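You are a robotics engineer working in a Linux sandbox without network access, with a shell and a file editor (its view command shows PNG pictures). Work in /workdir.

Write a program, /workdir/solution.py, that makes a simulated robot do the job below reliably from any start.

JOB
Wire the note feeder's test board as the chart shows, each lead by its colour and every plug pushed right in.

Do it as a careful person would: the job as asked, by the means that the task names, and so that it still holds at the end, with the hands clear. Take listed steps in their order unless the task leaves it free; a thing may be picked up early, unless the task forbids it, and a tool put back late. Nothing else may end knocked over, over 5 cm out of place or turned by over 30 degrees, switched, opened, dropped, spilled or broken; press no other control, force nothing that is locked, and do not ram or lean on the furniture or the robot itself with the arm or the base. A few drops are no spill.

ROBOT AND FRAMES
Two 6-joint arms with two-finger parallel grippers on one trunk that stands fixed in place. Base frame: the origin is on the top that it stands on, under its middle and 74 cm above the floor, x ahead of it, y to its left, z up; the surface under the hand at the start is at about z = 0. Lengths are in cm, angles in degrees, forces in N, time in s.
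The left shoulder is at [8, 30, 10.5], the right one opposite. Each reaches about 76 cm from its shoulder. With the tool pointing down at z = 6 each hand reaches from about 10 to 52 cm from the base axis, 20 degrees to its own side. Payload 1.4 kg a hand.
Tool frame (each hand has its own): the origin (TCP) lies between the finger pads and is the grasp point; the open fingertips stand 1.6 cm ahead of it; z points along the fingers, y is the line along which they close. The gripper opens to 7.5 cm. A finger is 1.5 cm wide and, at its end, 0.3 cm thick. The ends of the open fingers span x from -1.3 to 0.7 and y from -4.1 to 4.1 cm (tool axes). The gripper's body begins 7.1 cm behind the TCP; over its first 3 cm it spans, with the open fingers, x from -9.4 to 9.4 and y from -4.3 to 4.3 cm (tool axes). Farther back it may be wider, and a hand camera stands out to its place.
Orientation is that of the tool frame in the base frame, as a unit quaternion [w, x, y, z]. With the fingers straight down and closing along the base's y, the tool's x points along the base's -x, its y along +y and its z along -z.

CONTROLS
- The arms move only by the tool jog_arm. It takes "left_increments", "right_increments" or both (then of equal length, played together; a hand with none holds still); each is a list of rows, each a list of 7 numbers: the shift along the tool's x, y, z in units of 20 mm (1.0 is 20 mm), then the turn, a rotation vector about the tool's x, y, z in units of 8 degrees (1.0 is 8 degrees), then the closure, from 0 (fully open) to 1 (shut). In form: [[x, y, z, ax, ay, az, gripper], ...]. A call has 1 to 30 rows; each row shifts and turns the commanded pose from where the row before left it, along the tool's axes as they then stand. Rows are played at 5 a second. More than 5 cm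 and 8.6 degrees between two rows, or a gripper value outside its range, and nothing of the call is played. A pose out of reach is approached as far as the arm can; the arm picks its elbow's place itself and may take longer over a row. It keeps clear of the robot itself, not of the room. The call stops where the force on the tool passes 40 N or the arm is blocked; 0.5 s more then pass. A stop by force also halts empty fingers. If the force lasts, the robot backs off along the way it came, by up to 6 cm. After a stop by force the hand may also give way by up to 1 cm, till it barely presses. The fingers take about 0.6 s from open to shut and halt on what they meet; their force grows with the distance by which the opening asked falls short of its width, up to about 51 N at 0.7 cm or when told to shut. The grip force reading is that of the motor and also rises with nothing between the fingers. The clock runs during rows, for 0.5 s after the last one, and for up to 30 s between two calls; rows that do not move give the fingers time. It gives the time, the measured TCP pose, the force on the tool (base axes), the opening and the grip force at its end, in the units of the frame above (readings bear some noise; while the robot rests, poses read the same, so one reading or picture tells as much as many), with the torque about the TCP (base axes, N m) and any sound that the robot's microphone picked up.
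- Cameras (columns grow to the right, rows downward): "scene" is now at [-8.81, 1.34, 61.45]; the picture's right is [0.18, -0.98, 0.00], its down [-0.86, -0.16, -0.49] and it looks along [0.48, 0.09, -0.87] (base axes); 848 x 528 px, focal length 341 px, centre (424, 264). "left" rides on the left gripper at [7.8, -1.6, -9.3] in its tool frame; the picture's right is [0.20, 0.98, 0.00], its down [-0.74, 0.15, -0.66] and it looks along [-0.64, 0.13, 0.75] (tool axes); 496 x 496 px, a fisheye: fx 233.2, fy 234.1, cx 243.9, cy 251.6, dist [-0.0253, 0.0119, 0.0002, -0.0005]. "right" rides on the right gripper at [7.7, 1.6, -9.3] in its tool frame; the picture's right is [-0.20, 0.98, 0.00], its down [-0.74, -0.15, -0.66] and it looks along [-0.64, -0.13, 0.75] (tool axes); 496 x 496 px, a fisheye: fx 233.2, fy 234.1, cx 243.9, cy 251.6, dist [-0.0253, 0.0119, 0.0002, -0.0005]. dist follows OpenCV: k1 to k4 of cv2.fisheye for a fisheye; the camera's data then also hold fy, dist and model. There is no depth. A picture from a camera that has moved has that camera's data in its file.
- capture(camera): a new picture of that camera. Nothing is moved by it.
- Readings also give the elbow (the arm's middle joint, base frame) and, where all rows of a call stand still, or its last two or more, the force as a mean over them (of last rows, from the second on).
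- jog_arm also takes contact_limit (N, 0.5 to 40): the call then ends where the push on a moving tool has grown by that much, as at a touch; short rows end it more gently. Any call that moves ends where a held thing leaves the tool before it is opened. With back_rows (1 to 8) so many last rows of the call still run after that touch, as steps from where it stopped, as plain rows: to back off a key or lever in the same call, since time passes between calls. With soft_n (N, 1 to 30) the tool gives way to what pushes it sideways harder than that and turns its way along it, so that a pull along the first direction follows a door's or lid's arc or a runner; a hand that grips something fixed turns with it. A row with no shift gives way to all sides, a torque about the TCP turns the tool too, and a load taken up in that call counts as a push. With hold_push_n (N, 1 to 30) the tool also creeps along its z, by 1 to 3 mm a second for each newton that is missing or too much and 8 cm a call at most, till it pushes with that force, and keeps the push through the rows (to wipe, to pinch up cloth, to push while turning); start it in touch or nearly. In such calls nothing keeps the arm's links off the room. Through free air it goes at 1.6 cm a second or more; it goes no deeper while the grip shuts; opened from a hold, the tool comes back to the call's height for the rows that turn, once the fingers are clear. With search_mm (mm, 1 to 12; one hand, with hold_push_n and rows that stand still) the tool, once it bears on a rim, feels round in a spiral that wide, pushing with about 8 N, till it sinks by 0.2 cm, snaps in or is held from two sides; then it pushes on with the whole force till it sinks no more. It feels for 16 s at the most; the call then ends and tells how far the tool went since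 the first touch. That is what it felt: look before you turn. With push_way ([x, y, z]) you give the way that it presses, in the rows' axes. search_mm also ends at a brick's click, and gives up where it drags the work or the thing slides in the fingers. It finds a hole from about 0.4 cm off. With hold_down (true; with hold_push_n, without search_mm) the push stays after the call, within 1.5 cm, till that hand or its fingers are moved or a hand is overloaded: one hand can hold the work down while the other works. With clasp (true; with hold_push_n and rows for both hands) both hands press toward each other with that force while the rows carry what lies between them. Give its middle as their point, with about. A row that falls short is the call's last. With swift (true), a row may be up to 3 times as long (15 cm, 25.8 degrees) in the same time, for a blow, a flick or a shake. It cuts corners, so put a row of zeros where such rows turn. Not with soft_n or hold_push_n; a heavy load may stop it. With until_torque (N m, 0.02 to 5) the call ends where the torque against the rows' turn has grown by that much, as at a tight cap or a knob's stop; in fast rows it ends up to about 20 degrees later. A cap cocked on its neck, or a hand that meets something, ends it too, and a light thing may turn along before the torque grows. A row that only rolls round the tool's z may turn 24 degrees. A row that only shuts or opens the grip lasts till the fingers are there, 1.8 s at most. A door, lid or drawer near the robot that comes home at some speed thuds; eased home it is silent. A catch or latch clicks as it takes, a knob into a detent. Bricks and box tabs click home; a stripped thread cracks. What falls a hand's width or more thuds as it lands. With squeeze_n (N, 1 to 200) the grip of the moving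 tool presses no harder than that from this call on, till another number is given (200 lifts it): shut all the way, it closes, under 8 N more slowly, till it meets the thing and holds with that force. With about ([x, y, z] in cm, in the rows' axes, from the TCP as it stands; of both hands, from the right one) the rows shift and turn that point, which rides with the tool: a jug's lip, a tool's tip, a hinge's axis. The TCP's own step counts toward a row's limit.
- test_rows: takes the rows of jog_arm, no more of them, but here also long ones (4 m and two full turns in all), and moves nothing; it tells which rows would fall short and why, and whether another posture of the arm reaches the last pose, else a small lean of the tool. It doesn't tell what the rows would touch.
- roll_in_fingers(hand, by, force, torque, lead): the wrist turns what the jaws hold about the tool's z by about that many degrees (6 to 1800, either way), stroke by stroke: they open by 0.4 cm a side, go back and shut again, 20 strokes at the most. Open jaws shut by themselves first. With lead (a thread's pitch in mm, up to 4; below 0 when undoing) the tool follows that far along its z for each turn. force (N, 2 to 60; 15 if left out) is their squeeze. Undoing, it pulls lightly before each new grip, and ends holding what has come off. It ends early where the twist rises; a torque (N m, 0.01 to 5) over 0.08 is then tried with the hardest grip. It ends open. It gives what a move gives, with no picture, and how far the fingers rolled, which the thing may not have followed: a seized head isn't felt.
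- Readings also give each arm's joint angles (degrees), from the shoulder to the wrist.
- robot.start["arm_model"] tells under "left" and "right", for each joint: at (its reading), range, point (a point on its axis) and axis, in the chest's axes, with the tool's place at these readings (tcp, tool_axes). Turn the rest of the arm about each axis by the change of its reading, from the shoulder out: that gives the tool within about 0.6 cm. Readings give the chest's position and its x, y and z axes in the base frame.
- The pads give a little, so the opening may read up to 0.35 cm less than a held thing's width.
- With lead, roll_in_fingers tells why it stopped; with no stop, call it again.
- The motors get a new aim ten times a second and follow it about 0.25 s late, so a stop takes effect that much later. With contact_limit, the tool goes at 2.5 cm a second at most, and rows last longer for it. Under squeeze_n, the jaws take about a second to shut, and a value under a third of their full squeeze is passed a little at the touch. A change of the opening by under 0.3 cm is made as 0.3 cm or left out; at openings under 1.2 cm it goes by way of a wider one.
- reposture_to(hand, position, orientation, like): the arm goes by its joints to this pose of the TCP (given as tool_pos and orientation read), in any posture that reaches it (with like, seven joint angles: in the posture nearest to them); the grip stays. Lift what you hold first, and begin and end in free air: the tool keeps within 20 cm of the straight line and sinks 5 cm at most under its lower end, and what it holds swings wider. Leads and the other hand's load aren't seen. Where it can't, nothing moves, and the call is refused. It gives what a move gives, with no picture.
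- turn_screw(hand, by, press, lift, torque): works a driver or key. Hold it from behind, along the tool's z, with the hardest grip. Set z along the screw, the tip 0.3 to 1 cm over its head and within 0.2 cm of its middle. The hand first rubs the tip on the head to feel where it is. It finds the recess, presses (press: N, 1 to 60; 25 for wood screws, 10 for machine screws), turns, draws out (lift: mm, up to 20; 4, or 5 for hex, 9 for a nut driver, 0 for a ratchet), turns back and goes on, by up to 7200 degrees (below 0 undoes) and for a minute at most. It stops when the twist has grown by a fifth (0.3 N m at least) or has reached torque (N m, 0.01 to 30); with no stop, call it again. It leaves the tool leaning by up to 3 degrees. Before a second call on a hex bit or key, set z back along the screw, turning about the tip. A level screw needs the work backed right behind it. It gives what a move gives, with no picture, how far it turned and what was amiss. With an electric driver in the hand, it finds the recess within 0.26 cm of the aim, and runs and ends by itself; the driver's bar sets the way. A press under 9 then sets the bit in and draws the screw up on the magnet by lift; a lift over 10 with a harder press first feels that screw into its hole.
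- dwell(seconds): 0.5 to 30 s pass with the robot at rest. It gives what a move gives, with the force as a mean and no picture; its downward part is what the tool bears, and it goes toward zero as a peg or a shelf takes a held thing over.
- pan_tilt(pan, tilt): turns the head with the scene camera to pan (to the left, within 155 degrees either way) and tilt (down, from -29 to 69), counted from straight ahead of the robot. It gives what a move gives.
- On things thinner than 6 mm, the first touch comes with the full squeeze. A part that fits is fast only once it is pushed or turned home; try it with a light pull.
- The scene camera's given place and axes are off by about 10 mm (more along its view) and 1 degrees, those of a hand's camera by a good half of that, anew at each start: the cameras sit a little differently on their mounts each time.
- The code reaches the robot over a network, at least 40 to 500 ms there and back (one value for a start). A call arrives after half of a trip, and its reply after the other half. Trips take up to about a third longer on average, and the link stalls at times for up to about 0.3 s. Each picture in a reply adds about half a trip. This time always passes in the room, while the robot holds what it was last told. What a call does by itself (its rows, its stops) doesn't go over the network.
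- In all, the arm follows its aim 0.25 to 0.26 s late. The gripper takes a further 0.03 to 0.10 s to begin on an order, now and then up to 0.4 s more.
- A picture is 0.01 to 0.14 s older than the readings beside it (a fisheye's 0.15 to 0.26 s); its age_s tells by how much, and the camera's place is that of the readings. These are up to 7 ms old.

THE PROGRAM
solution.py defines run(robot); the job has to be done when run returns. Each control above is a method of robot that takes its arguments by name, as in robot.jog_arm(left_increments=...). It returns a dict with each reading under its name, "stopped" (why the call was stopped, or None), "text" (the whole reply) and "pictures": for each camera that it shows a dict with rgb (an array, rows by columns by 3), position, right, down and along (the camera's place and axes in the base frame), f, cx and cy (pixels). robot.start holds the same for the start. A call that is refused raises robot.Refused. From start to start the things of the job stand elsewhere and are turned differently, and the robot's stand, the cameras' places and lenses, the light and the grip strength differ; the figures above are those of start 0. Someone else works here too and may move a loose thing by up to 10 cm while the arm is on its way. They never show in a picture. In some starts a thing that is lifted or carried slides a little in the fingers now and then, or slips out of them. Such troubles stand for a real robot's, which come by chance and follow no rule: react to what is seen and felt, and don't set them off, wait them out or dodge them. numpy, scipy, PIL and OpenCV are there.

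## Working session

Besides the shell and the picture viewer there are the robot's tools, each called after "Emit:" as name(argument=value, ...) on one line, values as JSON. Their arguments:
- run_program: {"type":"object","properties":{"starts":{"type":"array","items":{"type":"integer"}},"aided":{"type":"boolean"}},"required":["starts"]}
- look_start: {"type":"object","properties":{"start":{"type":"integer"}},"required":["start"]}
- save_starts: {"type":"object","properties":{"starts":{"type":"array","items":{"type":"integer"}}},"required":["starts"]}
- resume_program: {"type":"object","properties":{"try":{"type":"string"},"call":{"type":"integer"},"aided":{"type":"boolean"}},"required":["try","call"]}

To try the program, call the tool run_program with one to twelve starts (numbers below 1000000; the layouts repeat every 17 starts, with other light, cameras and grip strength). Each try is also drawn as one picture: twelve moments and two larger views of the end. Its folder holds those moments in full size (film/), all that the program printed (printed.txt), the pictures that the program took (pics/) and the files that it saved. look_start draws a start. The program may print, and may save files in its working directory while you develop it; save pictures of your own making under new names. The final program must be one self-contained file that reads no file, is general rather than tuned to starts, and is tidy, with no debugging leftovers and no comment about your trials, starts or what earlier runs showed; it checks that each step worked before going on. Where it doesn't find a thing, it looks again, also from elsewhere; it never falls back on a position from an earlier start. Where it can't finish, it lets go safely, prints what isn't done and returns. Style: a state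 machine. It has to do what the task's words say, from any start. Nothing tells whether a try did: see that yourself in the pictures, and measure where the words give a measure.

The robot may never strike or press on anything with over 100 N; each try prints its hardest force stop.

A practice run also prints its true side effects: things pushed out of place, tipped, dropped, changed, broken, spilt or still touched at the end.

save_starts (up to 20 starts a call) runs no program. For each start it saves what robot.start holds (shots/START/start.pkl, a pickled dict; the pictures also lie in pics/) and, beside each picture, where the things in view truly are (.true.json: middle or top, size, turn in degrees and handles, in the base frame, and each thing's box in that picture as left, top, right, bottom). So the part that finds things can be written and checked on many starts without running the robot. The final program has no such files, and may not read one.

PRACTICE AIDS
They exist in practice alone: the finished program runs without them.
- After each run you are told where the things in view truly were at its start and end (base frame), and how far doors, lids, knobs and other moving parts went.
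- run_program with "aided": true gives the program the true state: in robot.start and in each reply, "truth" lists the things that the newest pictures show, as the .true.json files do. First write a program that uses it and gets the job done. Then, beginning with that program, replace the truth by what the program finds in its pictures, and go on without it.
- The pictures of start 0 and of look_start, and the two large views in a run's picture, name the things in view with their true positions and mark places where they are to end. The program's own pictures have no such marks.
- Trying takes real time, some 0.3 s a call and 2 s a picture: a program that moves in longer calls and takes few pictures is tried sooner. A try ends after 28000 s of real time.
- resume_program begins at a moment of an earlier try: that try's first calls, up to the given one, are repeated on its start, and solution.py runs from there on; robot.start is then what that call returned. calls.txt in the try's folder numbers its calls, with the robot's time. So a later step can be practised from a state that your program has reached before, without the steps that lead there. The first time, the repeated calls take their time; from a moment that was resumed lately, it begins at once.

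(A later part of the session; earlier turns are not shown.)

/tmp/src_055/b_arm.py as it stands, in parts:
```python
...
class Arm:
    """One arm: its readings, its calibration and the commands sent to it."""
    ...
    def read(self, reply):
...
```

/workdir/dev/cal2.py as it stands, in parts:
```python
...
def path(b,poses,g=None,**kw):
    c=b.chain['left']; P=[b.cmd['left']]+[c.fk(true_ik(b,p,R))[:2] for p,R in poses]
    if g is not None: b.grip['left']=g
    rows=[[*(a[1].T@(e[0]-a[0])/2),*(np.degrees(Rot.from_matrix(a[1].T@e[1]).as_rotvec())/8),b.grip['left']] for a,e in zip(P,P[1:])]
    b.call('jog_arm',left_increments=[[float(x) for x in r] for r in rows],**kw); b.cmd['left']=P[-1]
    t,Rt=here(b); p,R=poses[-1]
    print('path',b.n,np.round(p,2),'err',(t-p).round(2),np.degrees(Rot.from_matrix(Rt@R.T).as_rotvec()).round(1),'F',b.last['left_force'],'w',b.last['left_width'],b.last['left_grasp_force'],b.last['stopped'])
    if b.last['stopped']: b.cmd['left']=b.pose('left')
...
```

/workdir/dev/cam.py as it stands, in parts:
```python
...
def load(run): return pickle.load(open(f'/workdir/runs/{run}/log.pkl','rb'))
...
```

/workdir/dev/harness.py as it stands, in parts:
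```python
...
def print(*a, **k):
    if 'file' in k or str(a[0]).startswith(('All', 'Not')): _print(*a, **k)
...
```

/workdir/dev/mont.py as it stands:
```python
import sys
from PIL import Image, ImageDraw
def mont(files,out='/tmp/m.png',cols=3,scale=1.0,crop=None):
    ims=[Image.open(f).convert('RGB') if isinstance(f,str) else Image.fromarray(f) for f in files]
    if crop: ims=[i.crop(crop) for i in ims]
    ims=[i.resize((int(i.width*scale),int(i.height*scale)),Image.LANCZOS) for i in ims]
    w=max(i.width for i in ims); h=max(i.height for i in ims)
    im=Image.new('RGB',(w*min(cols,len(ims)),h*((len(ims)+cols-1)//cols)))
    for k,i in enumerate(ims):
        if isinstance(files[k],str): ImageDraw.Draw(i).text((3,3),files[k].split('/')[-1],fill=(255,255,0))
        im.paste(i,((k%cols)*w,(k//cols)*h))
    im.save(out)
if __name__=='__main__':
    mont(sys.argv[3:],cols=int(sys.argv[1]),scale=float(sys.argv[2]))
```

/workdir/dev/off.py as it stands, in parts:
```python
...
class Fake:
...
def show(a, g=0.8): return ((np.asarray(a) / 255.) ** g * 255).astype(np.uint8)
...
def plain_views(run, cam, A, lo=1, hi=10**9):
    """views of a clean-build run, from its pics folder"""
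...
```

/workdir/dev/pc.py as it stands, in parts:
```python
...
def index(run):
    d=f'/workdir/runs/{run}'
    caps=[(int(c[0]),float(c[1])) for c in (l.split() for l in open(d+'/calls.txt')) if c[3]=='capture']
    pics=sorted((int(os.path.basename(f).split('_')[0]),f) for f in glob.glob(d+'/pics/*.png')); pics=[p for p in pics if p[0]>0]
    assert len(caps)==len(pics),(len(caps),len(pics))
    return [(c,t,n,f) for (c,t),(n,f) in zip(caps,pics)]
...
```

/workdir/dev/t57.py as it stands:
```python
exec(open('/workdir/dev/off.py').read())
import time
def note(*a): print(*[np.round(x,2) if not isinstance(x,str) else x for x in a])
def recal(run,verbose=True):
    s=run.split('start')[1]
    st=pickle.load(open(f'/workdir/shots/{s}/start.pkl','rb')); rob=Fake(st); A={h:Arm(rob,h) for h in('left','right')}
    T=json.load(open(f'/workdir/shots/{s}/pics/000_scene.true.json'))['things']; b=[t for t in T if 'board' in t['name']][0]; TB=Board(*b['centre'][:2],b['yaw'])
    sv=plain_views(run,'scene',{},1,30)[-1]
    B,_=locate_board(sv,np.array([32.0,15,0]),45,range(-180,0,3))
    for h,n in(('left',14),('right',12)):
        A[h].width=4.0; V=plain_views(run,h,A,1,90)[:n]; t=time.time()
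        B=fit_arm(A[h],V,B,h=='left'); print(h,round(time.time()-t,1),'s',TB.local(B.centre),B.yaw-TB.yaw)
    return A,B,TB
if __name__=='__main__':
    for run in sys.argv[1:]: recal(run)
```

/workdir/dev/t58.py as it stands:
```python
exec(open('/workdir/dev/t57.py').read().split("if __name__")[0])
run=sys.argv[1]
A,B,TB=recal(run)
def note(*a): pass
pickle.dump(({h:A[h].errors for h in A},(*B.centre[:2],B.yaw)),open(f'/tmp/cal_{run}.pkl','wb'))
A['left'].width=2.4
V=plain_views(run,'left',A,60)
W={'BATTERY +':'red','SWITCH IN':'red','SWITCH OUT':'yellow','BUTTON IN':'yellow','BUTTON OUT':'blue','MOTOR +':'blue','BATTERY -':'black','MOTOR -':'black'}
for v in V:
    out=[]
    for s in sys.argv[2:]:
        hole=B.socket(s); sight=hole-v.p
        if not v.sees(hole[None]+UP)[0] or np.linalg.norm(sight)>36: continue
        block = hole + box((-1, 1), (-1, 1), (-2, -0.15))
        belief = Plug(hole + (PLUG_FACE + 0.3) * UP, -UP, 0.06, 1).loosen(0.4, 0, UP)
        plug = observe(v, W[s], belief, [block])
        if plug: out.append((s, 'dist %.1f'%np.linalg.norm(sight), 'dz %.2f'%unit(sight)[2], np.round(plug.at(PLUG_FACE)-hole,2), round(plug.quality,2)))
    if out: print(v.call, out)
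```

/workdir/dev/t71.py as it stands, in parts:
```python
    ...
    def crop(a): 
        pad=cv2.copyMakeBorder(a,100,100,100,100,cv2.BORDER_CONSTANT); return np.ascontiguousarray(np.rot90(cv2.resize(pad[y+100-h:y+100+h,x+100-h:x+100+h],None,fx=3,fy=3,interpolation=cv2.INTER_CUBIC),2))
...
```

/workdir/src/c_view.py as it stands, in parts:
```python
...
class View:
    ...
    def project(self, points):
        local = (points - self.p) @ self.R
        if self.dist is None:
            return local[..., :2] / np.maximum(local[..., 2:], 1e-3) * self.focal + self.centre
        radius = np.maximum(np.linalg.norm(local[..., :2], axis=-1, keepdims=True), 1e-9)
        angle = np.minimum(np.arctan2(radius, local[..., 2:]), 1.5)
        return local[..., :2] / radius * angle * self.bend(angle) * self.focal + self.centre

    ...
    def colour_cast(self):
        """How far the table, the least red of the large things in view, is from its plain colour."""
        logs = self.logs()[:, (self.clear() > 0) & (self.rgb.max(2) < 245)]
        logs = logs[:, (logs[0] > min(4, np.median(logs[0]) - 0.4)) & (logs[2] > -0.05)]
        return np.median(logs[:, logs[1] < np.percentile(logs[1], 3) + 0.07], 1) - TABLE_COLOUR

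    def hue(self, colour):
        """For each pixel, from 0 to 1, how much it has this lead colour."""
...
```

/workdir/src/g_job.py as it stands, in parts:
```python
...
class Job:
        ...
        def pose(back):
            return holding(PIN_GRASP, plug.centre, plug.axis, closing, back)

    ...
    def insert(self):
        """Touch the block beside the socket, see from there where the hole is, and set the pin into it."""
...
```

View /tmp/m.png

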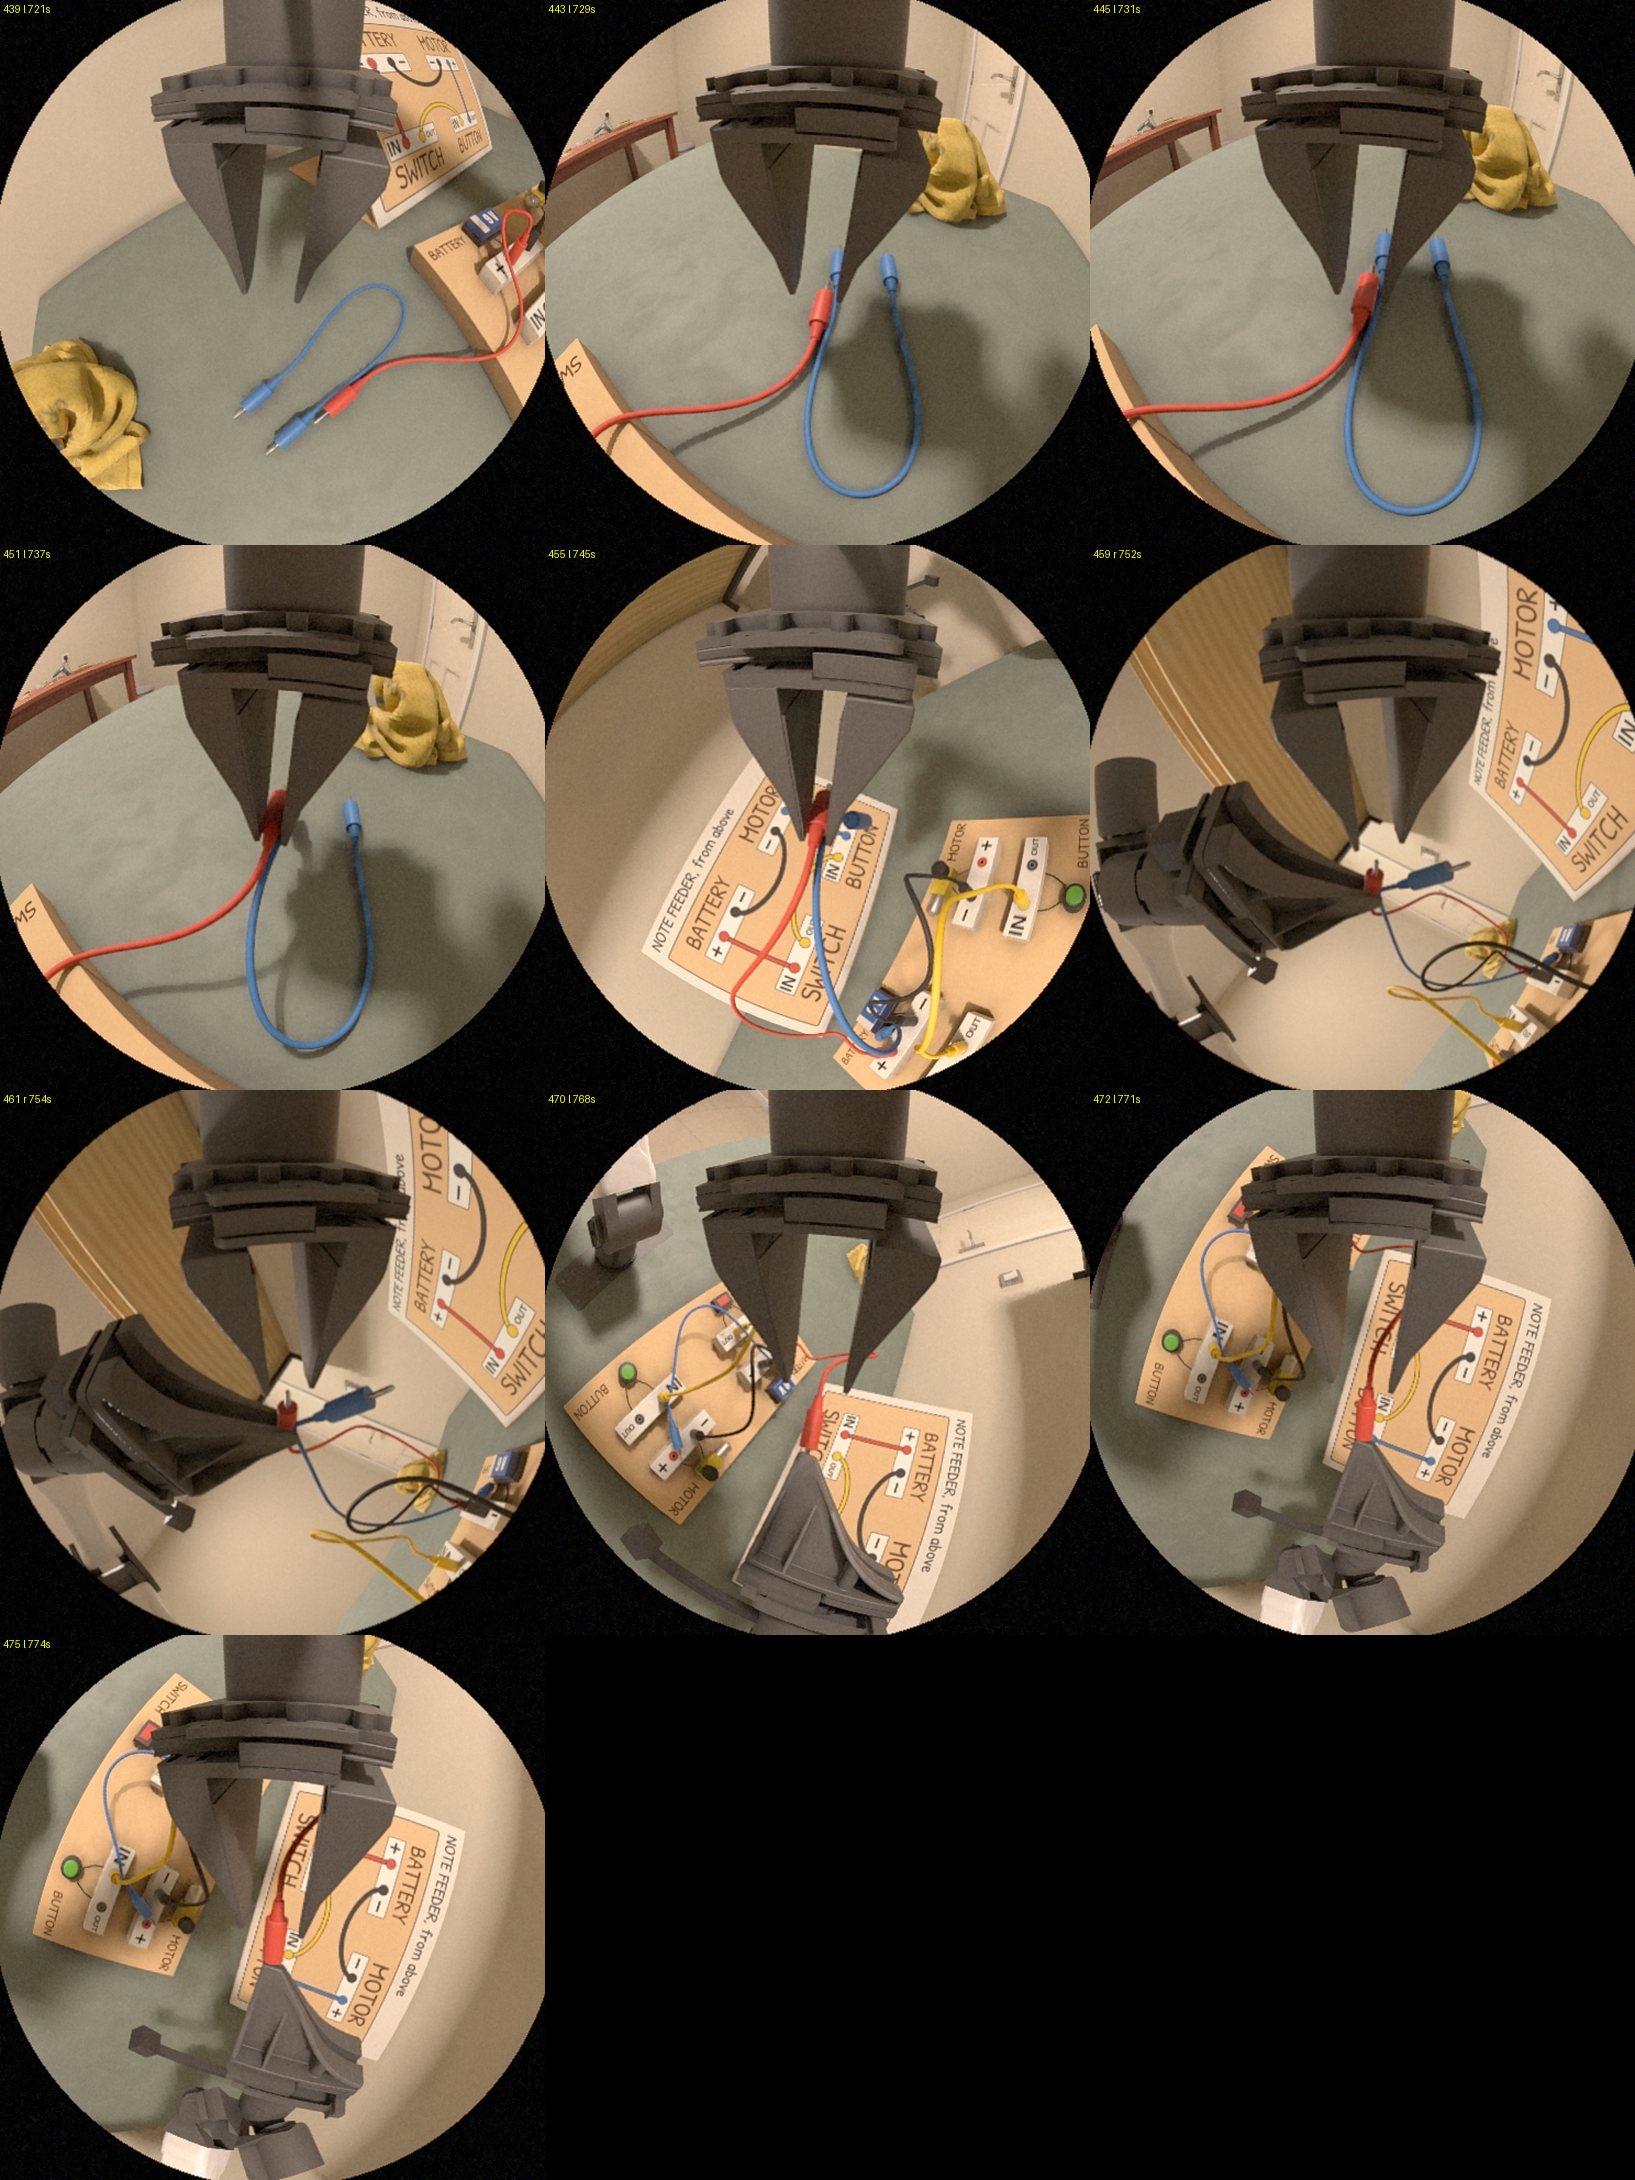

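```bash
cd /workdir; cat src/c_view.py src/f_plug.py; cat src/a_head.py
```

```text
# ----------------------------------------------------------------------------------- cameras

TABLE_COLOUR = np.array([4.65, 0.0, 0.18])        # in the terms of View.logs, under plain light


class View:
    """A picture with its camera; a hand camera's pose comes from the arm's calibration."""

    def __init__(self, picture, arm=None):
        self.rgb = picture["rgb"]
        self.focal = np.array([picture["f"], picture.get("fy", picture["f"])])
        self.centre = np.array([picture["cx"], picture["cy"]])
        self.dist = picture["dist"] if picture.get("model") == "fisheye" else None
        self.p = np.array(picture["position"], float)
        self.R = Rotation.from_matrix(np.column_stack([picture[k] for k in ("right", "down", "along")])).as_matrix()
        self.arm, self.cache = arm, {}
        self.tag = picture.get('tag')  #D
        if arm:
            tool = self.R @ arm.mount[1].T
            reading = arm.chain.inverse(self.p - tool @ arm.mount[0], tool, arm.reading)
            arm.track(arm.reading if reading is None else reading)
            self.q, self.width = arm.q, arm.width
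            self.update()

    def update(self):
        self.p, self.R = self.arm.camera_pose(self.q)
        self.cache.pop("clear", None)

    def bend(self, angle):
        return 1 + sum(k * angle ** (2 * i + 2) for i, k in enumerate(self.dist))

    def project(self, points):
        local = (points - self.p) @ self.R
        if self.dist is None:
            return local[..., :2] / np.maximum(local[..., 2:], 1e-3) * self.focal + self.centre
        radius = np.maximum(np.linalg.norm(local[..., :2], axis=-1, keepdims=True), 1e-9)
        angle = np.minimum(np.arctan2(radius, local[..., 2:]), 1.5)
        return local[..., :2] / radius * angle * self.bend(angle) * self.focal + self.centre

    def ray(self, pixels):
        flat = (np.asarray(pixels, float) - self.centre) / self.focal
        if self.dist is None:
            return unit(np.concatenate([flat, np.ones_like(flat[..., :1])], -1)) @ self.R.T
        radius = np.maximum(np.linalg.norm(flat, axis=-1, keepdims=True), 1e-9)
        angle = radius
        for _ in range(5):
            angle = radius / self.bend(angle)
        return np.concatenate([flat / radius * np.sin(angle), np.cos(angle)], -1) @ self.R.T

    def hit(self, pixels, z):
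        """Where the rays through these pixels meet the level z."""
        ray = self.ray(pixels)
        return self.p + ray * (z - self.p[2]) / ray[..., 2:]

    def sample(self, image, points):
        where = self.project(points).astype(np.float32)
        return cv2.remap(image, where[..., 0], where[..., 1], cv2.INTER_LINEAR)

    def level(self, image, centre, reach, step):
        """The image as seen from above on the level of centre; rows run along y, columns along x."""
        return self.sample(image, level_grid(centre, reach, step))

    def cached(self, key, make):
        if key not in self.cache:
            self.cache[key] = make()
        return self.cache[key]

    def logs(self):
        """Log brightness of green, and the log ratios red to green and green to blue."""
        def make():
            red, green, blue = cv2.split(np.log(cv2.GaussianBlur(self.rgb.astype(np.float32), (0, 0), 0.6) + 8))
            cast = np.float32(self.arm.cast if self.arm else 0).reshape(-1, 1, 1)
            return np.array([green, red - green, green - blue]) - cast
        return self.cached("logs", make)

    def colour_cast(self):
        """How far the table, the least red of the large things in view, is from its plain colour."""
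        logs = self.logs()[:, (self.clear() > 0) & (self.rgb.max(2) < 245)]
        logs = logs[:, (logs[0] > min(4, np.median(logs[0]) - 0.4)) & (logs[2] > -0.05)]
        return np.median(logs[:, logs[1] < np.percentile(logs[1], 3) + 0.07], 1) - TABLE_COLOUR

    def hue(self, colour):
        """For each pixel, from 0 to 1, how much it has this lead colour."""
        def make():
            level, rg, gb = self.logs()
            if colour == "red":
                return ramp(rg - 0.5 * gb, 0.15, 0.75)
            if colour == "yellow":                # it pales as red and green burn out
                full = 1.1 - 0.5 * ramp(np.float32(self.rgb[..., 1]), 180, 245)
                return ramp(gb - np.abs(rg), 0.38, full) * ramp(rg, -0.35, -0.2)
            if colour == "blue":
                return ramp(-rg - gb, -0.1, 0.6)
            not_green = cv2.GaussianBlur(rg - 0.42 * gb, (0, 0), 0.7)
            grey = ramp(np.hypot(rg - 0.12, gb - 0.17), 0.36, 0.22)
            return ramp(not_green, -0.04, 0.03) * ramp(level, 4.65, 4.2) * grey
        return self.cached(colour, make)

    def edges(self):
        """At twice the size, the colour gradient's products xx, xy and yy, as shares of the strongest nearby."""
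        def make():
            large = cv2.resize(self.rgb.astype(np.float32), None, fx=2, fy=2, interpolation=cv2.INTER_CUBIC)
            dy, dx = np.gradient(cv2.GaussianBlur(large, (0, 0), 1.0), axis=(0, 1))
            products = np.dstack([(a * b).sum(2) for a, b in ((dx, dx), (dx, dy), (dy, dy))])
            return products / (cv2.dilate(products[..., 0] + products[..., 2], np.ones((5, 5))) + 8)[..., None]
        return self.cached("edges", make)

    def crosses(self, points, solid, margin, until):
        """Whether the lines of sight to these points enter the convex solid before that share of their length."""
        faces = ConvexHull(solid).equations
        rate = (points - self.p) @ faces[:, :3].T
        share = (margin - faces[:, :3] @ self.p - faces[:, 3]) / np.where(rate == 0, 1e-9, rate)
        return np.where(rate < 0, share, 0.0).max(1) < np.where(rate < 0, until, share).min(1).clip(None, until)

    def own_solids(self):
        p, R = self.arm.pose(self.q)
        return [p + solid @ R.T for solid in gripper_solids(self.width)]

    def sees(self, points, screens=()):
        """Whether these points lie in the picture, hidden neither by the camera's own hand nor by the screens."""
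        free = np.linalg.norm(self.project(points) - self.centre, axis=1) < 0.49 * self.rgb.shape[1]
        for solids, margin in ((self.own_solids(), 0.0), (screens, 0.1)):
            for solid in solids:
                free &= ~self.crosses(points, solid, margin, 0.98)
        return free

    def hidden(self, solids, border=0):
        """Mask of the pixels that these convex solids cover, widened by so many pixels."""
        mask = np.zeros(self.rgb.shape[:2], np.uint8)
        for corners in solids:
            edges = np.array([np.linspace(a, b, 5) for a, b in itertools.combinations(corners, 2)])
            cv2.fillConvexPoly(mask, cv2.convexHull(self.project(edges.reshape(-1, 3)).round().astype(np.int32)), 1)
        return cv2.dilate(mask, np.ones((2 * border + 1, 2 * border + 1), np.uint8))

    def clear(self):
        """1 where the picture shows the room, 0 on the camera's own gripper and outside its lens."""
        def make():
            if self.arm is None:
                return np.ones(self.rgb.shape[:2], np.float32)
            own = self.hidden(self.own_solids(), 1)
            rows, columns = np.indices(own.shape)
            lens = np.hypot(columns - self.centre[0], rows - self.centre[1]) < 0.495 * own.shape[1]
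            return (lens & (own == 0)).astype(np.float32)
        return self.cached("clear", make)


def level_grid(centre, reach, step):
    ticks = np.arange(-round(reach / step), round(reach / step) + 1) * step
    x, y = np.meshgrid(ticks, ticks)
    return centre + np.stack([x, y, 0 * x], -1)


def peak(scores):
    """Row and column of the highest score, to a fraction of a cell; None at the border."""
    j, i = np.unravel_index(scores.argmax(), scores.shape)
    if not (0 < j < scores.shape[0] - 1 and 0 < i < scores.shape[1] - 1):
        return None
    lines = scores[j - 1:j + 2, i], scores[j, i - 1:i + 2]
    return np.array([j, i]) + [(a - c) / min(2 * (a + c - 2 * b), -1e-9) for a, b, c in lines]


# ------------------------------------------------------------------------------------- plugs

# Along a plug's axis, counted from the middle of its body toward the pin.
PLUG_TIP, PLUG_FACE, PLUG_SHOULDER, PLUG_REAR = 2.65, 1.25, -1.25, -2.35
PLUG_RADIUS = 0.6
CORD_LENGTH = 28.5

# Points of the outline: place on the axis, radius, angle from the side toward the pin's end,
# and whether the body's colour ends there.
HALF_OUTLINE = ([(place, PLUG_RADIUS, 0, 1) for place in np.linspace(-1.05, 1.05, 7)]
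                + [(-1.55, 0.41, 0, 1), (-1.85, 0.36, 0, 1), (-2.15, 0.31, 0, 1), (-2.6, 0.18, 0, 1)]
                + [(PLUG_FACE, PLUG_RADIUS - 0.02, angle, 1) for angle in (30, 42, 54, 66)]
                + [(PLUG_SHOULDER, PLUG_RADIUS - 0.02, -28, 1)]
                + [(1.75, 0.2, 0, 0), (1.95, 0.2, 0, 0), (2.15, 0.2, 0, 0), (2.35, 0.17, 0, 0), (2.55, 0.13, 0, 0),
                   (PLUG_TIP, 0.1, 75, 0)])
OUTLINE = np.vstack([np.array(HALF_OUTLINE) * (1, 1, -1, 1) + (0, 0, 180, 0), HALF_OUTLINE])


class Plug:
    """What is known of a plug's pose: middle of the body, way of the pin, and their covariance."""

    def __init__(self, centre, axis, shift=0.0, swing=0.0):
        self.centre, self.axis, self.doubt = np.array(centre, float), unit(axis), np.zeros((6, 6))
        self.quality = 0.0                        # how plainly its last picture showed it
        self.loosen(shift, swing)

    def at(self, place):
        return self.centre + place * self.axis

    @property
    def tip(self):
        return self.at(PLUG_TIP)

    @property
    def rear(self):
        return self.at(PLUG_REAR)

    def loosen(self, shift, swing, way=None):
        """Allow for a further shift (along way, if given) and a further swing in degrees."""
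        self.doubt[:3, :3] += shift ** 2 * (np.eye(3) if way is None else np.outer(way, way))
        self.doubt[3:, 3:] += math.radians(swing) ** 2 * (np.eye(3) - np.outer(self.axis, self.axis))
        return self

    def out_of(self, p, R):
        """This pose, given in the frame p, R, as seen from outside it."""
        plug, both = Plug(p + R @ self.centre, R @ self.axis), np.kron(np.eye(2), R)
        plug.doubt = both @ self.doubt @ both.T
        return plug

    def into(self, p, R):
        return self.out_of(-R.T @ p, R.T)

    def copy(self):
        return self.out_of(np.zeros(3), np.eye(3))

    def learn(self, place, way, point, error):
        """Take in that this place of the axis lies level with point, measured along way."""
        row = np.r_[way, place * way]
        gain = self.doubt @ row / (row @ self.doubt @ row + error ** 2)
        change = gain * (way @ (point - self.at(place)))
        self.centre, self.axis = self.centre + change[:3], unit(self.axis + change[3:])
        self.doubt = self.doubt - np.outer(gain, row @ self.doubt)
        return self

    def between_pads(self):
        """Take in that the body lies midway between the pads of the tool in whose frame it is given."""
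        for place in (-1, 1):
            self.learn(place, np.array([0.0, 1, 0]), np.zeros(3), 0.05)
        return self

    def square_to(self, way):
        """Take in that the axis is square to this way, within a degree or so."""
        return self.learn(100.0, way, self.centre, 2.0)


def holding(grasp, centre, axis, closing, back=0.0):
    """The tool pose so far back from holding a plug as grasp at this centre and axis, the pads closing that way."""
    R = frame(axis, closing) @ frame(grasp.axis, np.array([0.0, 1, 0])).T
    return centre - R @ grasp.centre - back * R[:, 2], R


def outline(view, poses):
    """For each pose (centre and axis) the points of its outline in this view, and the outward way at each."""
    centres, axes = poses[:, None, :3], unit(poses[:, None, 3:])
    sight = unit(centres - view.p)
    across = unit(np.cross(axes, sight))
    along, rim, end_on = np.cross(sight, across), np.cross(axes, across), (axes * sight).sum(-1, keepdims=True)
    place, radius, angle, _ = OUTLINE.T[..., None]
    cos, sin = np.cos(np.radians(angle)), np.sin(np.radians(angle))
    points = centres + place * axes + radius * (cos * across + sin * np.sign(end_on) * rim)
    return points, unit(cos * (np.abs(end_on) + 0.15) * across + sin * along)


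def exposed(view, pose, screens):
    """Which points of the outline neither the plug's own body nor a hand nor these solids hide."""
    points = outline(view, pose[None])[0][0]
    plug = Plug(pose[:3], pose[3:])
    sides = [unit(np.cross(plug.axis, plug.centre - view.p))]
    sides.append(np.cross(plug.axis, sides[0]))
    body = np.array([plug.at(place) + PLUG_RADIUS * (cosd(angle) * sides[0] + sind(angle) * sides[1])
                     for place in (PLUG_FACE, PLUG_SHOULDER) for angle in range(0, 360, 30)])
    thin = OUTLINE[:, 1] < 0.5
    inner = points + 0.2 * (plug.at(OUTLINE[:, :1]) - points)
    return view.sees(inner, screens) & ~(thin & view.crosses(points, body, 0.05, 1.1))


def outline_fit(view, colour, poses):
    """For each pose and each point of its outline: the colour inside and outside, and the edge's strength."""
    points, ways = outline(view, poses)
    pixels = view.project(points)
    outward = unit(view.project(points + 0.05 * ways) - pixels)

    def read(image, *offsets):
        where = np.float32([pixels + offset * outward for offset in offsets])
        return np.mean([cv2.remap(image, w[..., 0], w[..., 1], cv2.INTER_LINEAR) for w in where], 0)

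    hue, coloured = view.hue(colour), OUTLINE[:, 3]
    where = np.float32(2 * pixels + 0.5)
    xx, xy, yy = np.moveaxis(cv2.remap(view.edges(), where[..., 0], where[..., 1], cv2.INTER_LINEAR), -1, 0)
    x, y = outward[..., 0], outward[..., 1]
    return coloured * read(hue, -1.2, -3.0), coloured * read(hue, 1.6, 3.2), xx * x * x + 2 * xy * x * y + yy * y * y


def outline_scores(view, colour, poses, seen):
    inside, outside, edge = outline_fit(view, colour, poses)
    return (inside - outside + 0.8 * edge) @ seen / len(OUTLINE)


def observe(view, colour, belief, screens=()):
    """The belief improved by this picture, or None if the plug is not seen there."""
    random = np.random.default_rng(0)
    start = np.r_[belief.centre, belief.axis]
    prior = belief.copy().loosen(0.08, 3).doubt + 1e-6 * np.eye(6)
    mean, spread, penalty = start, 1.5 * prior, np.linalg.inv(prior) / 120
    for count in [1500] + [300] * 9:
        seen = exposed(view, mean, screens)
        poses = random.multivariate_normal(mean, spread, count, method="eigh")
        scores = outline_scores(view, colour, poses, seen) - ((poses - start) @ penalty * (poses - start)).sum(1)
        best = poses[np.argsort(scores)[-30:]]
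        mean, spread = best[-15:].mean(0), 0.75 * np.cov(best.T) + 0.25 * spread * (count < 1000)
    (inside,), (outside,), (edge,) = outline_fit(view, colour, mean[None])
    fit, belief, body = Plug(mean[:3], mean[3:]), belief.copy(), seen * OUTLINE[:, 3]
    filled, framed, sharp = (share @ body / max(body.sum(), 8) for share in (inside, inside - outside, edge))
    note("    observe", view.tag, colour, np.array([filled, framed, sharp]), int(seen.sum()), fit.centre - belief.centre, np.degrees(np.cross(belief.axis, fit.axis)))  #D
    keep_fit(view, belief, fit, screens, colour, seen)  #D
    if filled * sharp < 0.1:
        return None
    weights = seen * edge * (inside - outside + 0.5)
    for place, way, weight in zip(OUTLINE[:, 0], outline(view, mean[None])[1][0], weights):
        if weight > 0.1:
            belief.learn(place, way, fit.at(place), 0.08 / math.sqrt(weight))
    belief.quality = framed * sharp * min(1.0, seen.sum() / 30)
    return belief


def likeness(view, colour, poses):
    """How much each pose looks like a loose plug: its outline, a filled body, a cord behind and a bright pin ahead."""
    def along(image, first, last):
        places = np.linspace(first, last, 6)[:, None]
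        return view.sample(image, poses[:, None, :3] + places * poses[:, None, 3:]).mean(1)

    hue, level = view.hue(colour), view.logs()[0]
    gleam = ramp(along(level, 1.7, 2.5) - along(level, -1.1, 1.1), 0.0, 0.6)
    end_on = np.abs((unit(poses[:, :3] - view.p) * poses[:, 3:]).sum(1))
    return (outline_scores(view, colour, poses, np.ones(len(OUTLINE))) + 0.5 * along(hue, -1.1, 1.1) + 0.15 * gleam
            + 0.2 * along(hue, -2.4, -3.6) - 0.35 * along(hue, 2.7, 4.0) - ramp(end_on, 0.65, 1.0))


def spot_plugs(view, colour, room):
    """The loose plugs of this colour that lie in view, the plainest first."""
    screens = room.lookalikes(colour)
    hue = view.hue(colour) * view.clear() * (1 - view.hidden(screens))
    thick = cv2.GaussianBlur(hue, (0, 0), 2.5) - 0.7 * cv2.GaussianBlur(hue, (0, 0), 10)
    rows, columns = np.nonzero((thick > 0.3) & (thick == ndimage.maximum_filter(thick, 13)))
    guesses = []
    for i in np.argsort(-thick[rows, columns])[:40]:
        sight = view.ray((columns[i], rows[i]))
        centre = room.resting_place(view.p, sight) if sight[2] < -0.6 else None
        if centre is not None and room.may_lie_at(centre, colour):
            slopes = [(0, 0), (-30, 0.9)] if room.board.beyond(centre) < 6 else [(0, 0)]
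            poses = np.array([[*(centre + rise * sight / sight[2] + shift * axis), *axis]
                              for pitch, rise in slopes for yaw in range(0, 360, 10)
                              for axis in [heading(yaw, pitch)] for shift in np.arange(-0.8, 0.9, 0.2)])
            scores = likeness(view, colour, poses) + 0.15 * poses[:, 5]
            guesses.append((scores.max(), poses[scores.argmax()]))
    found = []
    for _, pose in sorted(guesses, key=lambda guess: -guess[0])[:6]:
        if all(math.dist(pose[:3], other.centre) > 1.0 for other in found):
            guess = Plug(pose[:3], pose[3:], 0.3, 14).loosen(0.5, 0, unit(pose[:3] - view.p))
            guess.learn(PLUG_FACE, UP, guess.at(PLUG_FACE), 0.1).learn(PLUG_REAR, UP, guess.rear, 0.5)
            plug = observe(view, colour, guess, screens)
            if plug and all(math.dist(plug.centre, other.centre) > 1.0 for other in found):
                plug.quality = likeness(view, colour, np.r_[plug.centre, plug.axis][None])[0]
                keep_cand(view, colour, plug, screens)  #D
                found.append(plug)
    return sorted((plug for plug in found if plug.quality > 1.2), key=lambda plug: -plug.quality)


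"""Wire the note feeder's test board as its chart shows.

The left hand picks each plug up from above.  The right hand then holds it by the pin while the
left hand takes it again from behind, and the left hand pushes it into its socket.  Both hand
cameras are first calibrated on the board's sockets.

Lengths are in cm and forces in N.  Angles are in degrees, joint vectors in radians.  World poses
are those of the base frame, with the table top at z = 0.
"""
import contextlib
import functools
import itertools
import math

import cv2
import numpy as np
from scipy import ndimage
from scipy.optimize import least_squares
from scipy.spatial import ConvexHull, cKDTree
from scipy.spatial.transform import Rotation

UP = np.array([0.0, 0.0, 1.0])
RANDOM = np.random.default_rng(0)


class Setback(Exception):
    """A step did not work; the message says what was seen or felt."""


# ---------------------------------------------------------------------------------- geometry

def unit(v):
    v = np.asarray(v, float)
    return v / np.linalg.norm(v, axis=-1, keepdims=True)


def cosd(angle):
    return math.cos(math.radians(angle))


def sind(angle):
    return math.sin(math.radians(angle))


def heading(yaw, rise=0.0):
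    """Unit vector with this compass angle and this rise over the level."""
    return np.array([cosd(yaw) * cosd(rise), sind(yaw) * cosd(rise), sind(rise)])


def yaw_of(v):
    return math.degrees(math.atan2(v[1], v[0]))


def turn(rotvec):
    return cv2.Rodrigues(np.asarray(rotvec, float))[0]


def rotvec(R):
    return Rotation.from_matrix(R).as_rotvec()


def frame(z, x):
    """Axes with this z, and x as near to the given one as can be."""
    z = unit(z)
    x = unit(x - np.dot(x, z) * z)
    return np.column_stack([x, np.cross(z, x), z])


def at_height(point, z):
    return np.array([point[0], point[1], z])


def ramp(value, low, high):
    return np.clip((value - low) / (high - low), 0.0, 1.0)
```

```bash
cd /workdir; cat dev/off.py; ls runs | awk -F_ '{print $1}' | sort | uniq -c | tail -15; cat dev/t70.py; cat dev/mkjob.py; cat /tmp/setup678.py
```

```text
"""offline helpers: load sources and logs"""
import glob, pickle, os, sys, json
from PIL import Image, ImageDraw
for _f in sorted(glob.glob('/workdir/src/[a-z]_*.py')): exec(compile(open(_f).read(), _f, 'exec'))
from mont import mont
def note(*a): pass
def keep_fit(*a): pass
def keep_cand(*a): pass
np.set_printoptions(suppress=True, linewidth=170, precision=2)
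def truth(r, name): return [t for t in r.get('truth', []) if name in t['name']]
def loadlog(run):
    d = glob.glob(f'/workdir/runs/{run}')[0]
    log = pickle.load(open(d + '/log.pkl', 'rb'))
    files = {c: sorted(glob.glob(f'{d}/pics/*_{c}.png'), key=lambda f: int(os.path.basename(f).split('_')[0])) for c in ('left', 'right', 'scene')}
    for c in files:
        P = [r['pictures'][c] for n, kw, r in log if c in r.get('pictures', {})]
        assert len(P) <= len(files[c]), (c, len(P), len(files[c]))
        for p, f in zip(P, files[c][len(files[c]) - len(P):]):
            if 'rgb' not in p: p['rgb'] = cv2.imread(f)[..., ::-1].copy()
    return log
class Fake:
    def __init__(s, start): s.start = start
def replay(run):
    log = loadlog(run); rob = Fake(log[0][2]); A = {h: Arm(rob, h) for h in ('left', 'right')}; V = []
    for i, (n, kw, r) in enumerate(log):
        if 'left_tool_pos' in r:
            for a in A.values(): a.read(r)
        if n == 'capture':
            c = kw['camera']; v = View(r['pictures'][c], A.get(c)); v.cam = c; v.truth = r.get('truth', []); v.call = i; v.raw = r['pictures'][c]; V.append(v)
    return A, V, log
def show(a, g=0.8): return ((np.asarray(a) / 255.) ** g * 255).astype(np.uint8)
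def draw(v, plugs, size=110, zoom=4, g=0.7, centre=None, img=None):
    c = v.project(plugs[0].centre if centre is None else centre).round().astype(int); h = size // 2
    src = show(v.rgb, g) if img is None else np.repeat(np.uint8(img * 255)[..., None], 3, 2)
    pad = cv2.copyMakeBorder(src, 300, 300, 300, 300, cv2.BORDER_CONSTANT); c = np.clip(c, -200, 700)
    im = cv2.resize(pad[c[1] + 300 - h:c[1] + 300 + h, c[0] + 300 - h:c[0] + 300 + h], None, fx=zoom, fy=zoom, interpolation=cv2.INTER_CUBIC)
    for P, col in zip(plugs, [(0, 255, 0), (255, 0, 255), (0, 255, 255), (255, 255, 255)] * 3):
        pts = outline(v, np.r_[P.centre, P.axis][None])[0][0]; ok = getattr(P, 'seen', np.ones(len(pts), bool))
        for x, o in zip((v.project(pts) - c + h + 0.5) * zoom - 0.5, ok): cv2.circle(im, tuple(x.round().astype(int)), 1, col if o else (90, 90, 255), -1)
    return np.ascontiguousarray(np.rot90(im, 2))
import zlib
def states(run):
    d = glob.glob(f'/workdir/runs/{run}')[0]; return pickle.load(open(d + '/states.pkl', 'rb'))
def posed(run):
    """views of a state-machine run with that run's last calibration"""
    A, V, log = replay(run); S = states(run); name, plain = pickle.loads(S[max(S)]); j = plain[1]
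    for h in A: A[h].errors = j[h][1]['errors']
    b = j['room'][1]['board'][1]; B = Board(*b['centre'][:2], b['yaw'])
    for v in V:
        v.tag = v.call
        if v.arm: v.update(); v.cache.pop('clear', None)
    t = truth(log[0][2], 'board'); TB = Board(*t[0]['centre'][:2], t[0]['yaw']) if t else None
    return A, V, log, B, TB
def alive(x):
    if isinstance(x, tuple) and x and isinstance(x[0], str) and x[0].startswith('$'):
        if x[0] in ('$robot', '$method'): return x
        o = object.__new__(globals()[x[0][1:]]); vars(o).update({k: alive(v) for k, v in x[1].items()}); return o
    if isinstance(x, dict): return {k: alive(v) for k, v in x.items()}
    if isinstance(x, (list, tuple)): return type(x)(alive(v) for v in x)
    return x
def job_at(S, call):
    k = max(k for k in S if k <= call); name, plain = pickle.loads(S[k]); return name, alive(plain)
def restrict(j): pass
def plain_views(run, cam, A, lo=1, hi=10**9):
    """views of a clean-build run, from its pics folder"""
    out = []
    for f in sorted(glob.glob(f'/workdir/runs/{run}/pics/*_{cam}.png'), key=lambda f: int(os.path.basename(f).split('_')[0])):
        n = int(os.path.basename(f).split('_')[0])
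        if lo <= n <= hi:
            p = json.load(open(f[:-3] + 'json')); p['rgb'] = cv2.imread(f)[..., ::-1].copy(); p['tag'] = n; arm = A.get(cam)
            if arm:
                raw = View(p); tool = raw.R @ arm.mount[1].T; e = arm.errors; arm.errors = 0 * e
                q = arm.solve(raw.p - tool @ arm.mount[0], tool, margin=-90); arm.errors = e
                if q is not None: arm.reading = arm.q = q
            v = View(p, arm); v.call = n; v.cam = cam; out.append(v)
    return out
      1 043
     12 044
     12 045
      1 047
      1 048
      1 049
      1 050
      1 051
      1 052
     12 053
     12 054
     12 061
      1 062
      1 063
     12 064
exec(open('/workdir/dev/t57.py').read().split("if __name__")[0])
run='061_start678'
A,B,TB=recal(run)
pickle.dump(({h:A[h].errors for h in A},(*B.centre[:2],B.yaw),{h:A[h].cast for h in A}),open(f'/tmp/cal2_{run}.pkl','wb'))
print({h:A[h].cast for h in A})
"""mkjob.py run 'setup code' 'dev_start body': RESUME line for a clean run (needs /tmp/cal_<run>.pkl from t58.py)"""
exec(open('/workdir/dev/off.py').read())
import base64, textwrap
run=sys.argv[1]; s=run.split('start')[1]
st=pickle.load(open(f'/workdir/shots/{s}/start.pkl','rb')); rob=Fake(st)
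job=Job(rob); E,b=pickle.load(open(f'/tmp/cal_{run}.pkl','rb'))
job.left.errors,job.right.errors=E['left'],E['right']
sv=plain_views(run,'scene',{},1,30)[-1]
job.wiring,foot=read_chart(sv)
B0,_=locate_board(sv,np.array([32.0,15,0]),45,range(-180,0,3)); B=Board(*b); foot.centre+=B.centre-B0.centre
job.room=Room(B,foot,(job.left,job.right))
def done(*colours):
    for c in colours:
        for n in job.wiring[c]: job.room.seated[n]=c; job.home.add(n)
job.right.opening=2.4
exec(sys.argv[2])
def _plain(x):
    if isinstance(x, Fake): return ('$robot',)
    if isinstance(x, (Arm, Chain, Board, Room, Plug, Job)): return ('$' + type(x).__name__, {k: _plain(v) for k, v in vars(x).items() if k != 'survey'})
    if isinstance(x, dict): return {k: _plain(v) for k, v in x.items()}
    if isinstance(x, (list, tuple)): return type(x)(_plain(v) for v in x)
    return x
print('RESUME =',{0:base64.b64encode(zlib.compress(pickle.dumps(('dev_start',_plain(job))))).decode()})
print('def dev_start(self):\n    left, right, room = self.left, self.right, self.room\n    for a in (left, right):\n        a.read(self.robot.start); a.q = a.aim = a.reading\n'+textwrap.indent(sys.argv[3],'    ')+'\nJob.dev_start = dev_start')
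E,b,C=pickle.load(open('/tmp/cal2_061_start678.pkl','rb'))
job.left.cast,job.right.cast=C['left'],C['right']
done('black'); job.room.seated['SWITCH OUT']='yellow'; job.home.add('SWITCH OUT'); job.room.leash=job.room.anchor('yellow')
job.colour='yellow'; job.todo=['yellow','red','red','blue','blue']; job.right.opening=0.0; job.left.opening=2.8; job.right.load=PIN_GRASP.copy()
```

Emit:
save_starts(starts=[709])

```text
shots/709: start.pkl, pics/000_scene.true.json, pics/000_right.true.json, pics/000_left.true.json
```

```bash
cd /workdir; cat dev/t57.py | head -60; cat > dev/t80.py <<'E'
"""pick pictures of the clean runs: which have a second colour near the finger tips"""
exec(open('/workdir/dev/off.py').read())
sys.path.insert(0,'/workdir/dev'); from pc import index
def picks(run):
    L=[l.split() for l in open(f'/workdir/runs/{run}/calls.txt')]; I={c:(t,n,f) for c,t,n,f in index(run)}
    out=[]
    for i in range(len(L)-1):
        if L[i][3]=='reposture_to' and L[i+1][3]=='reposture_to':
            caps=[]
            for l in L[i+2:i+40]:
                if l[3]=='capture': caps.append(int(l[0]))
                if len(caps)==3: break
            if len(caps)==3: out.append([(c,)+I[c] for c in caps])
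    return out
if __name__=='__main__':
    st=pickle.load(open('/workdir/shots/709/start.pkl','rb')); A={h:Arm(Fake(st),h) for h in ('left','right')}
    ims=[]; total=0
    for d in sorted(glob.glob('/workdir/runs/0[56][0-9]_*')):
        run=os.path.basename(d)
        if run[:3] not in ('054','061','064'): continue
        for h in A:
            A[h].cast=np.zeros(3); A[h].width=7.5
            try: A[h].cast=plain_views(run,h,A,0,0)[0].colour_cast()
            except IndexError: A[h].width=4.0; A[h].cast=np.median([v.colour_cast() for v in plain_views(run,h,A,1,40)[:4]],0)
        for P in picks(run):
            cam=P[1][3].split('_')[-1][:-4]; A[cam].width=2.1
            v=plain_views(run,cam,A,P[1][2],P[1][2])[0]; total+=1
            p,R=A[cam].pose(v.q); c=v.project(p+R@(-0.1,0,2.9)).round().astype(int)
            n={k:int((v.hue(k)[c[1]-22:c[1]+22,c[0]-32:c[0]+32]>0.6).sum()) for k in ('red','yellow','blue')}
            big=[k for k in n if n[k]>12]
            if len(big)>1 or (len(big)==1 and n[big[0]]<300):
                row=[]
                for x in P:
                    im=Image.fromarray(np.rot90(show(cv2.imread(x[3])[..., ::-1],0.7),2)).crop((170,190,330,350)); ImageDraw.Draw(im).text((2,2),f'{run[-3:]} {x[0]}',fill=(255,255,0)); row.append(np.array(im))
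                ims.append(np.hstack(row)); print(run,[x[0] for x in P],cam,n)
    print(total,len(ims)); mont(ims,cols=4,out='/tmp/m.png')
E
time python3 dev/t80.py
```

```text
exec(open('/workdir/dev/off.py').read())
import time
def note(*a): print(*[np.round(x,2) if not isinstance(x,str) else x for x in a])
def recal(run,verbose=True):
    s=run.split('start')[1]
    st=pickle.load(open(f'/workdir/shots/{s}/start.pkl','rb')); rob=Fake(st); A={h:Arm(rob,h) for h in('left','right')}
    T=json.load(open(f'/workdir/shots/{s}/pics/000_scene.true.json'))['things']; b=[t for t in T if 'board' in t['name']][0]; TB=Board(*b['centre'][:2],b['yaw'])
    sv=plain_views(run,'scene',{},1,30)[-1]
    B,_=locate_board(sv,np.array([32.0,15,0]),45,range(-180,0,3))
    for h,n in(('left',14),('right',12)):
        A[h].width=4.0; V=plain_views(run,h,A,1,90)[:n]; t=time.time()
        B=fit_arm(A[h],V,B,h=='left'); print(h,round(time.time()-t,1),'s',TB.local(B.centre),B.yaw-TB.yaw)
    return A,B,TB
if __name__=='__main__':
    for run in sys.argv[1:]: recal(run)
054_start534 [451, 453, 459] left {'red': 667, 'yellow': 0, 'blue': 142}
054_start535 [223, 225, 232] left {'red': 28, 'yellow': 629, 'blue': 0}
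054_start540 [461, 463, 469] left {'red': 823, 'yellow': 0, 'blue': 105}
054_start542 [224, 228, 242] left {'red': 365, 'yellow': 1377, 'blue': 0}
054_start542 [246, 248, 262] left {'red': 166, 'yellow': 1385, 'blue': 0}
054_start542 [266, 268, 282] left {'red': 163, 'yellow': 1361, 'blue': 0}
054_start542 [505, 510, 519] left {'red': 729, 'yellow': 0, 'blue': 55}
061_start614 [453, 458, 467] left {'red': 690, 'yellow': 0, 'blue': 33}
061_start678 [1445, 1447, 1449] left {'red': 0, 'yellow': 136, 'blue': 0}
061_start681 [312, 314, 320] left {'red': 0, 'yellow': 619, 'blue': 173}
064_start705 [221, 224, 238] left {'red': 672, 'yellow': 558, 'blue': 0}
064_start705 [242, 244, 251] left {'red': 72, 'yellow': 535, 'blue': 0}
064_start709 [443, 445, 451] left {'red': 777, 'yellow': 0, 'blue': 163}
064_start709 [565, 568, 577] left {'red': 5, 'yellow': 134, 'blue': 804}
064_start709 [636, 641, 652] left {'red': 364, 'yellow': 0, 'blue': 939}
064_start710 [455, 457, 465] left {'red': 701, 'yellow': 0, 'blue': 172}
064_start711 [437, 439, 451] left {'red': 775, 'yellow': 0, 'blue': 348}
064_start711 [455, 458, 470] left {'red': 822, 'yellow': 0, 'blue': 428}
064_start711 [474, 476, 487] left {'red': 791, 'yellow': 0, 'blue': 407}
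064_start711 [491, 494, 500] left {'red': 799, 'yellow': 0, 'blue': 442}
064_start712 [234, 236, 250] left {'red': 622, 'yellow': 659, 'blue': 0}
064_start712 [254, 256, 262] left {'red': 257, 'yellow': 615, 'blue': 0}
064_start714 [434, 438, 444] left {'red': 723, 'yellow': 0, 'blue': 99}
064_start715 [305, 308, 314] left {'red': 0, 'yellow': 439, 'blue': 125}
064_start715 [452, 454, 460] left {'red': 572, 'yellow': 0, 'blue': 284}
332 25
real	0m10.631s
user	0m9.696s
sys	0m0.778s
```

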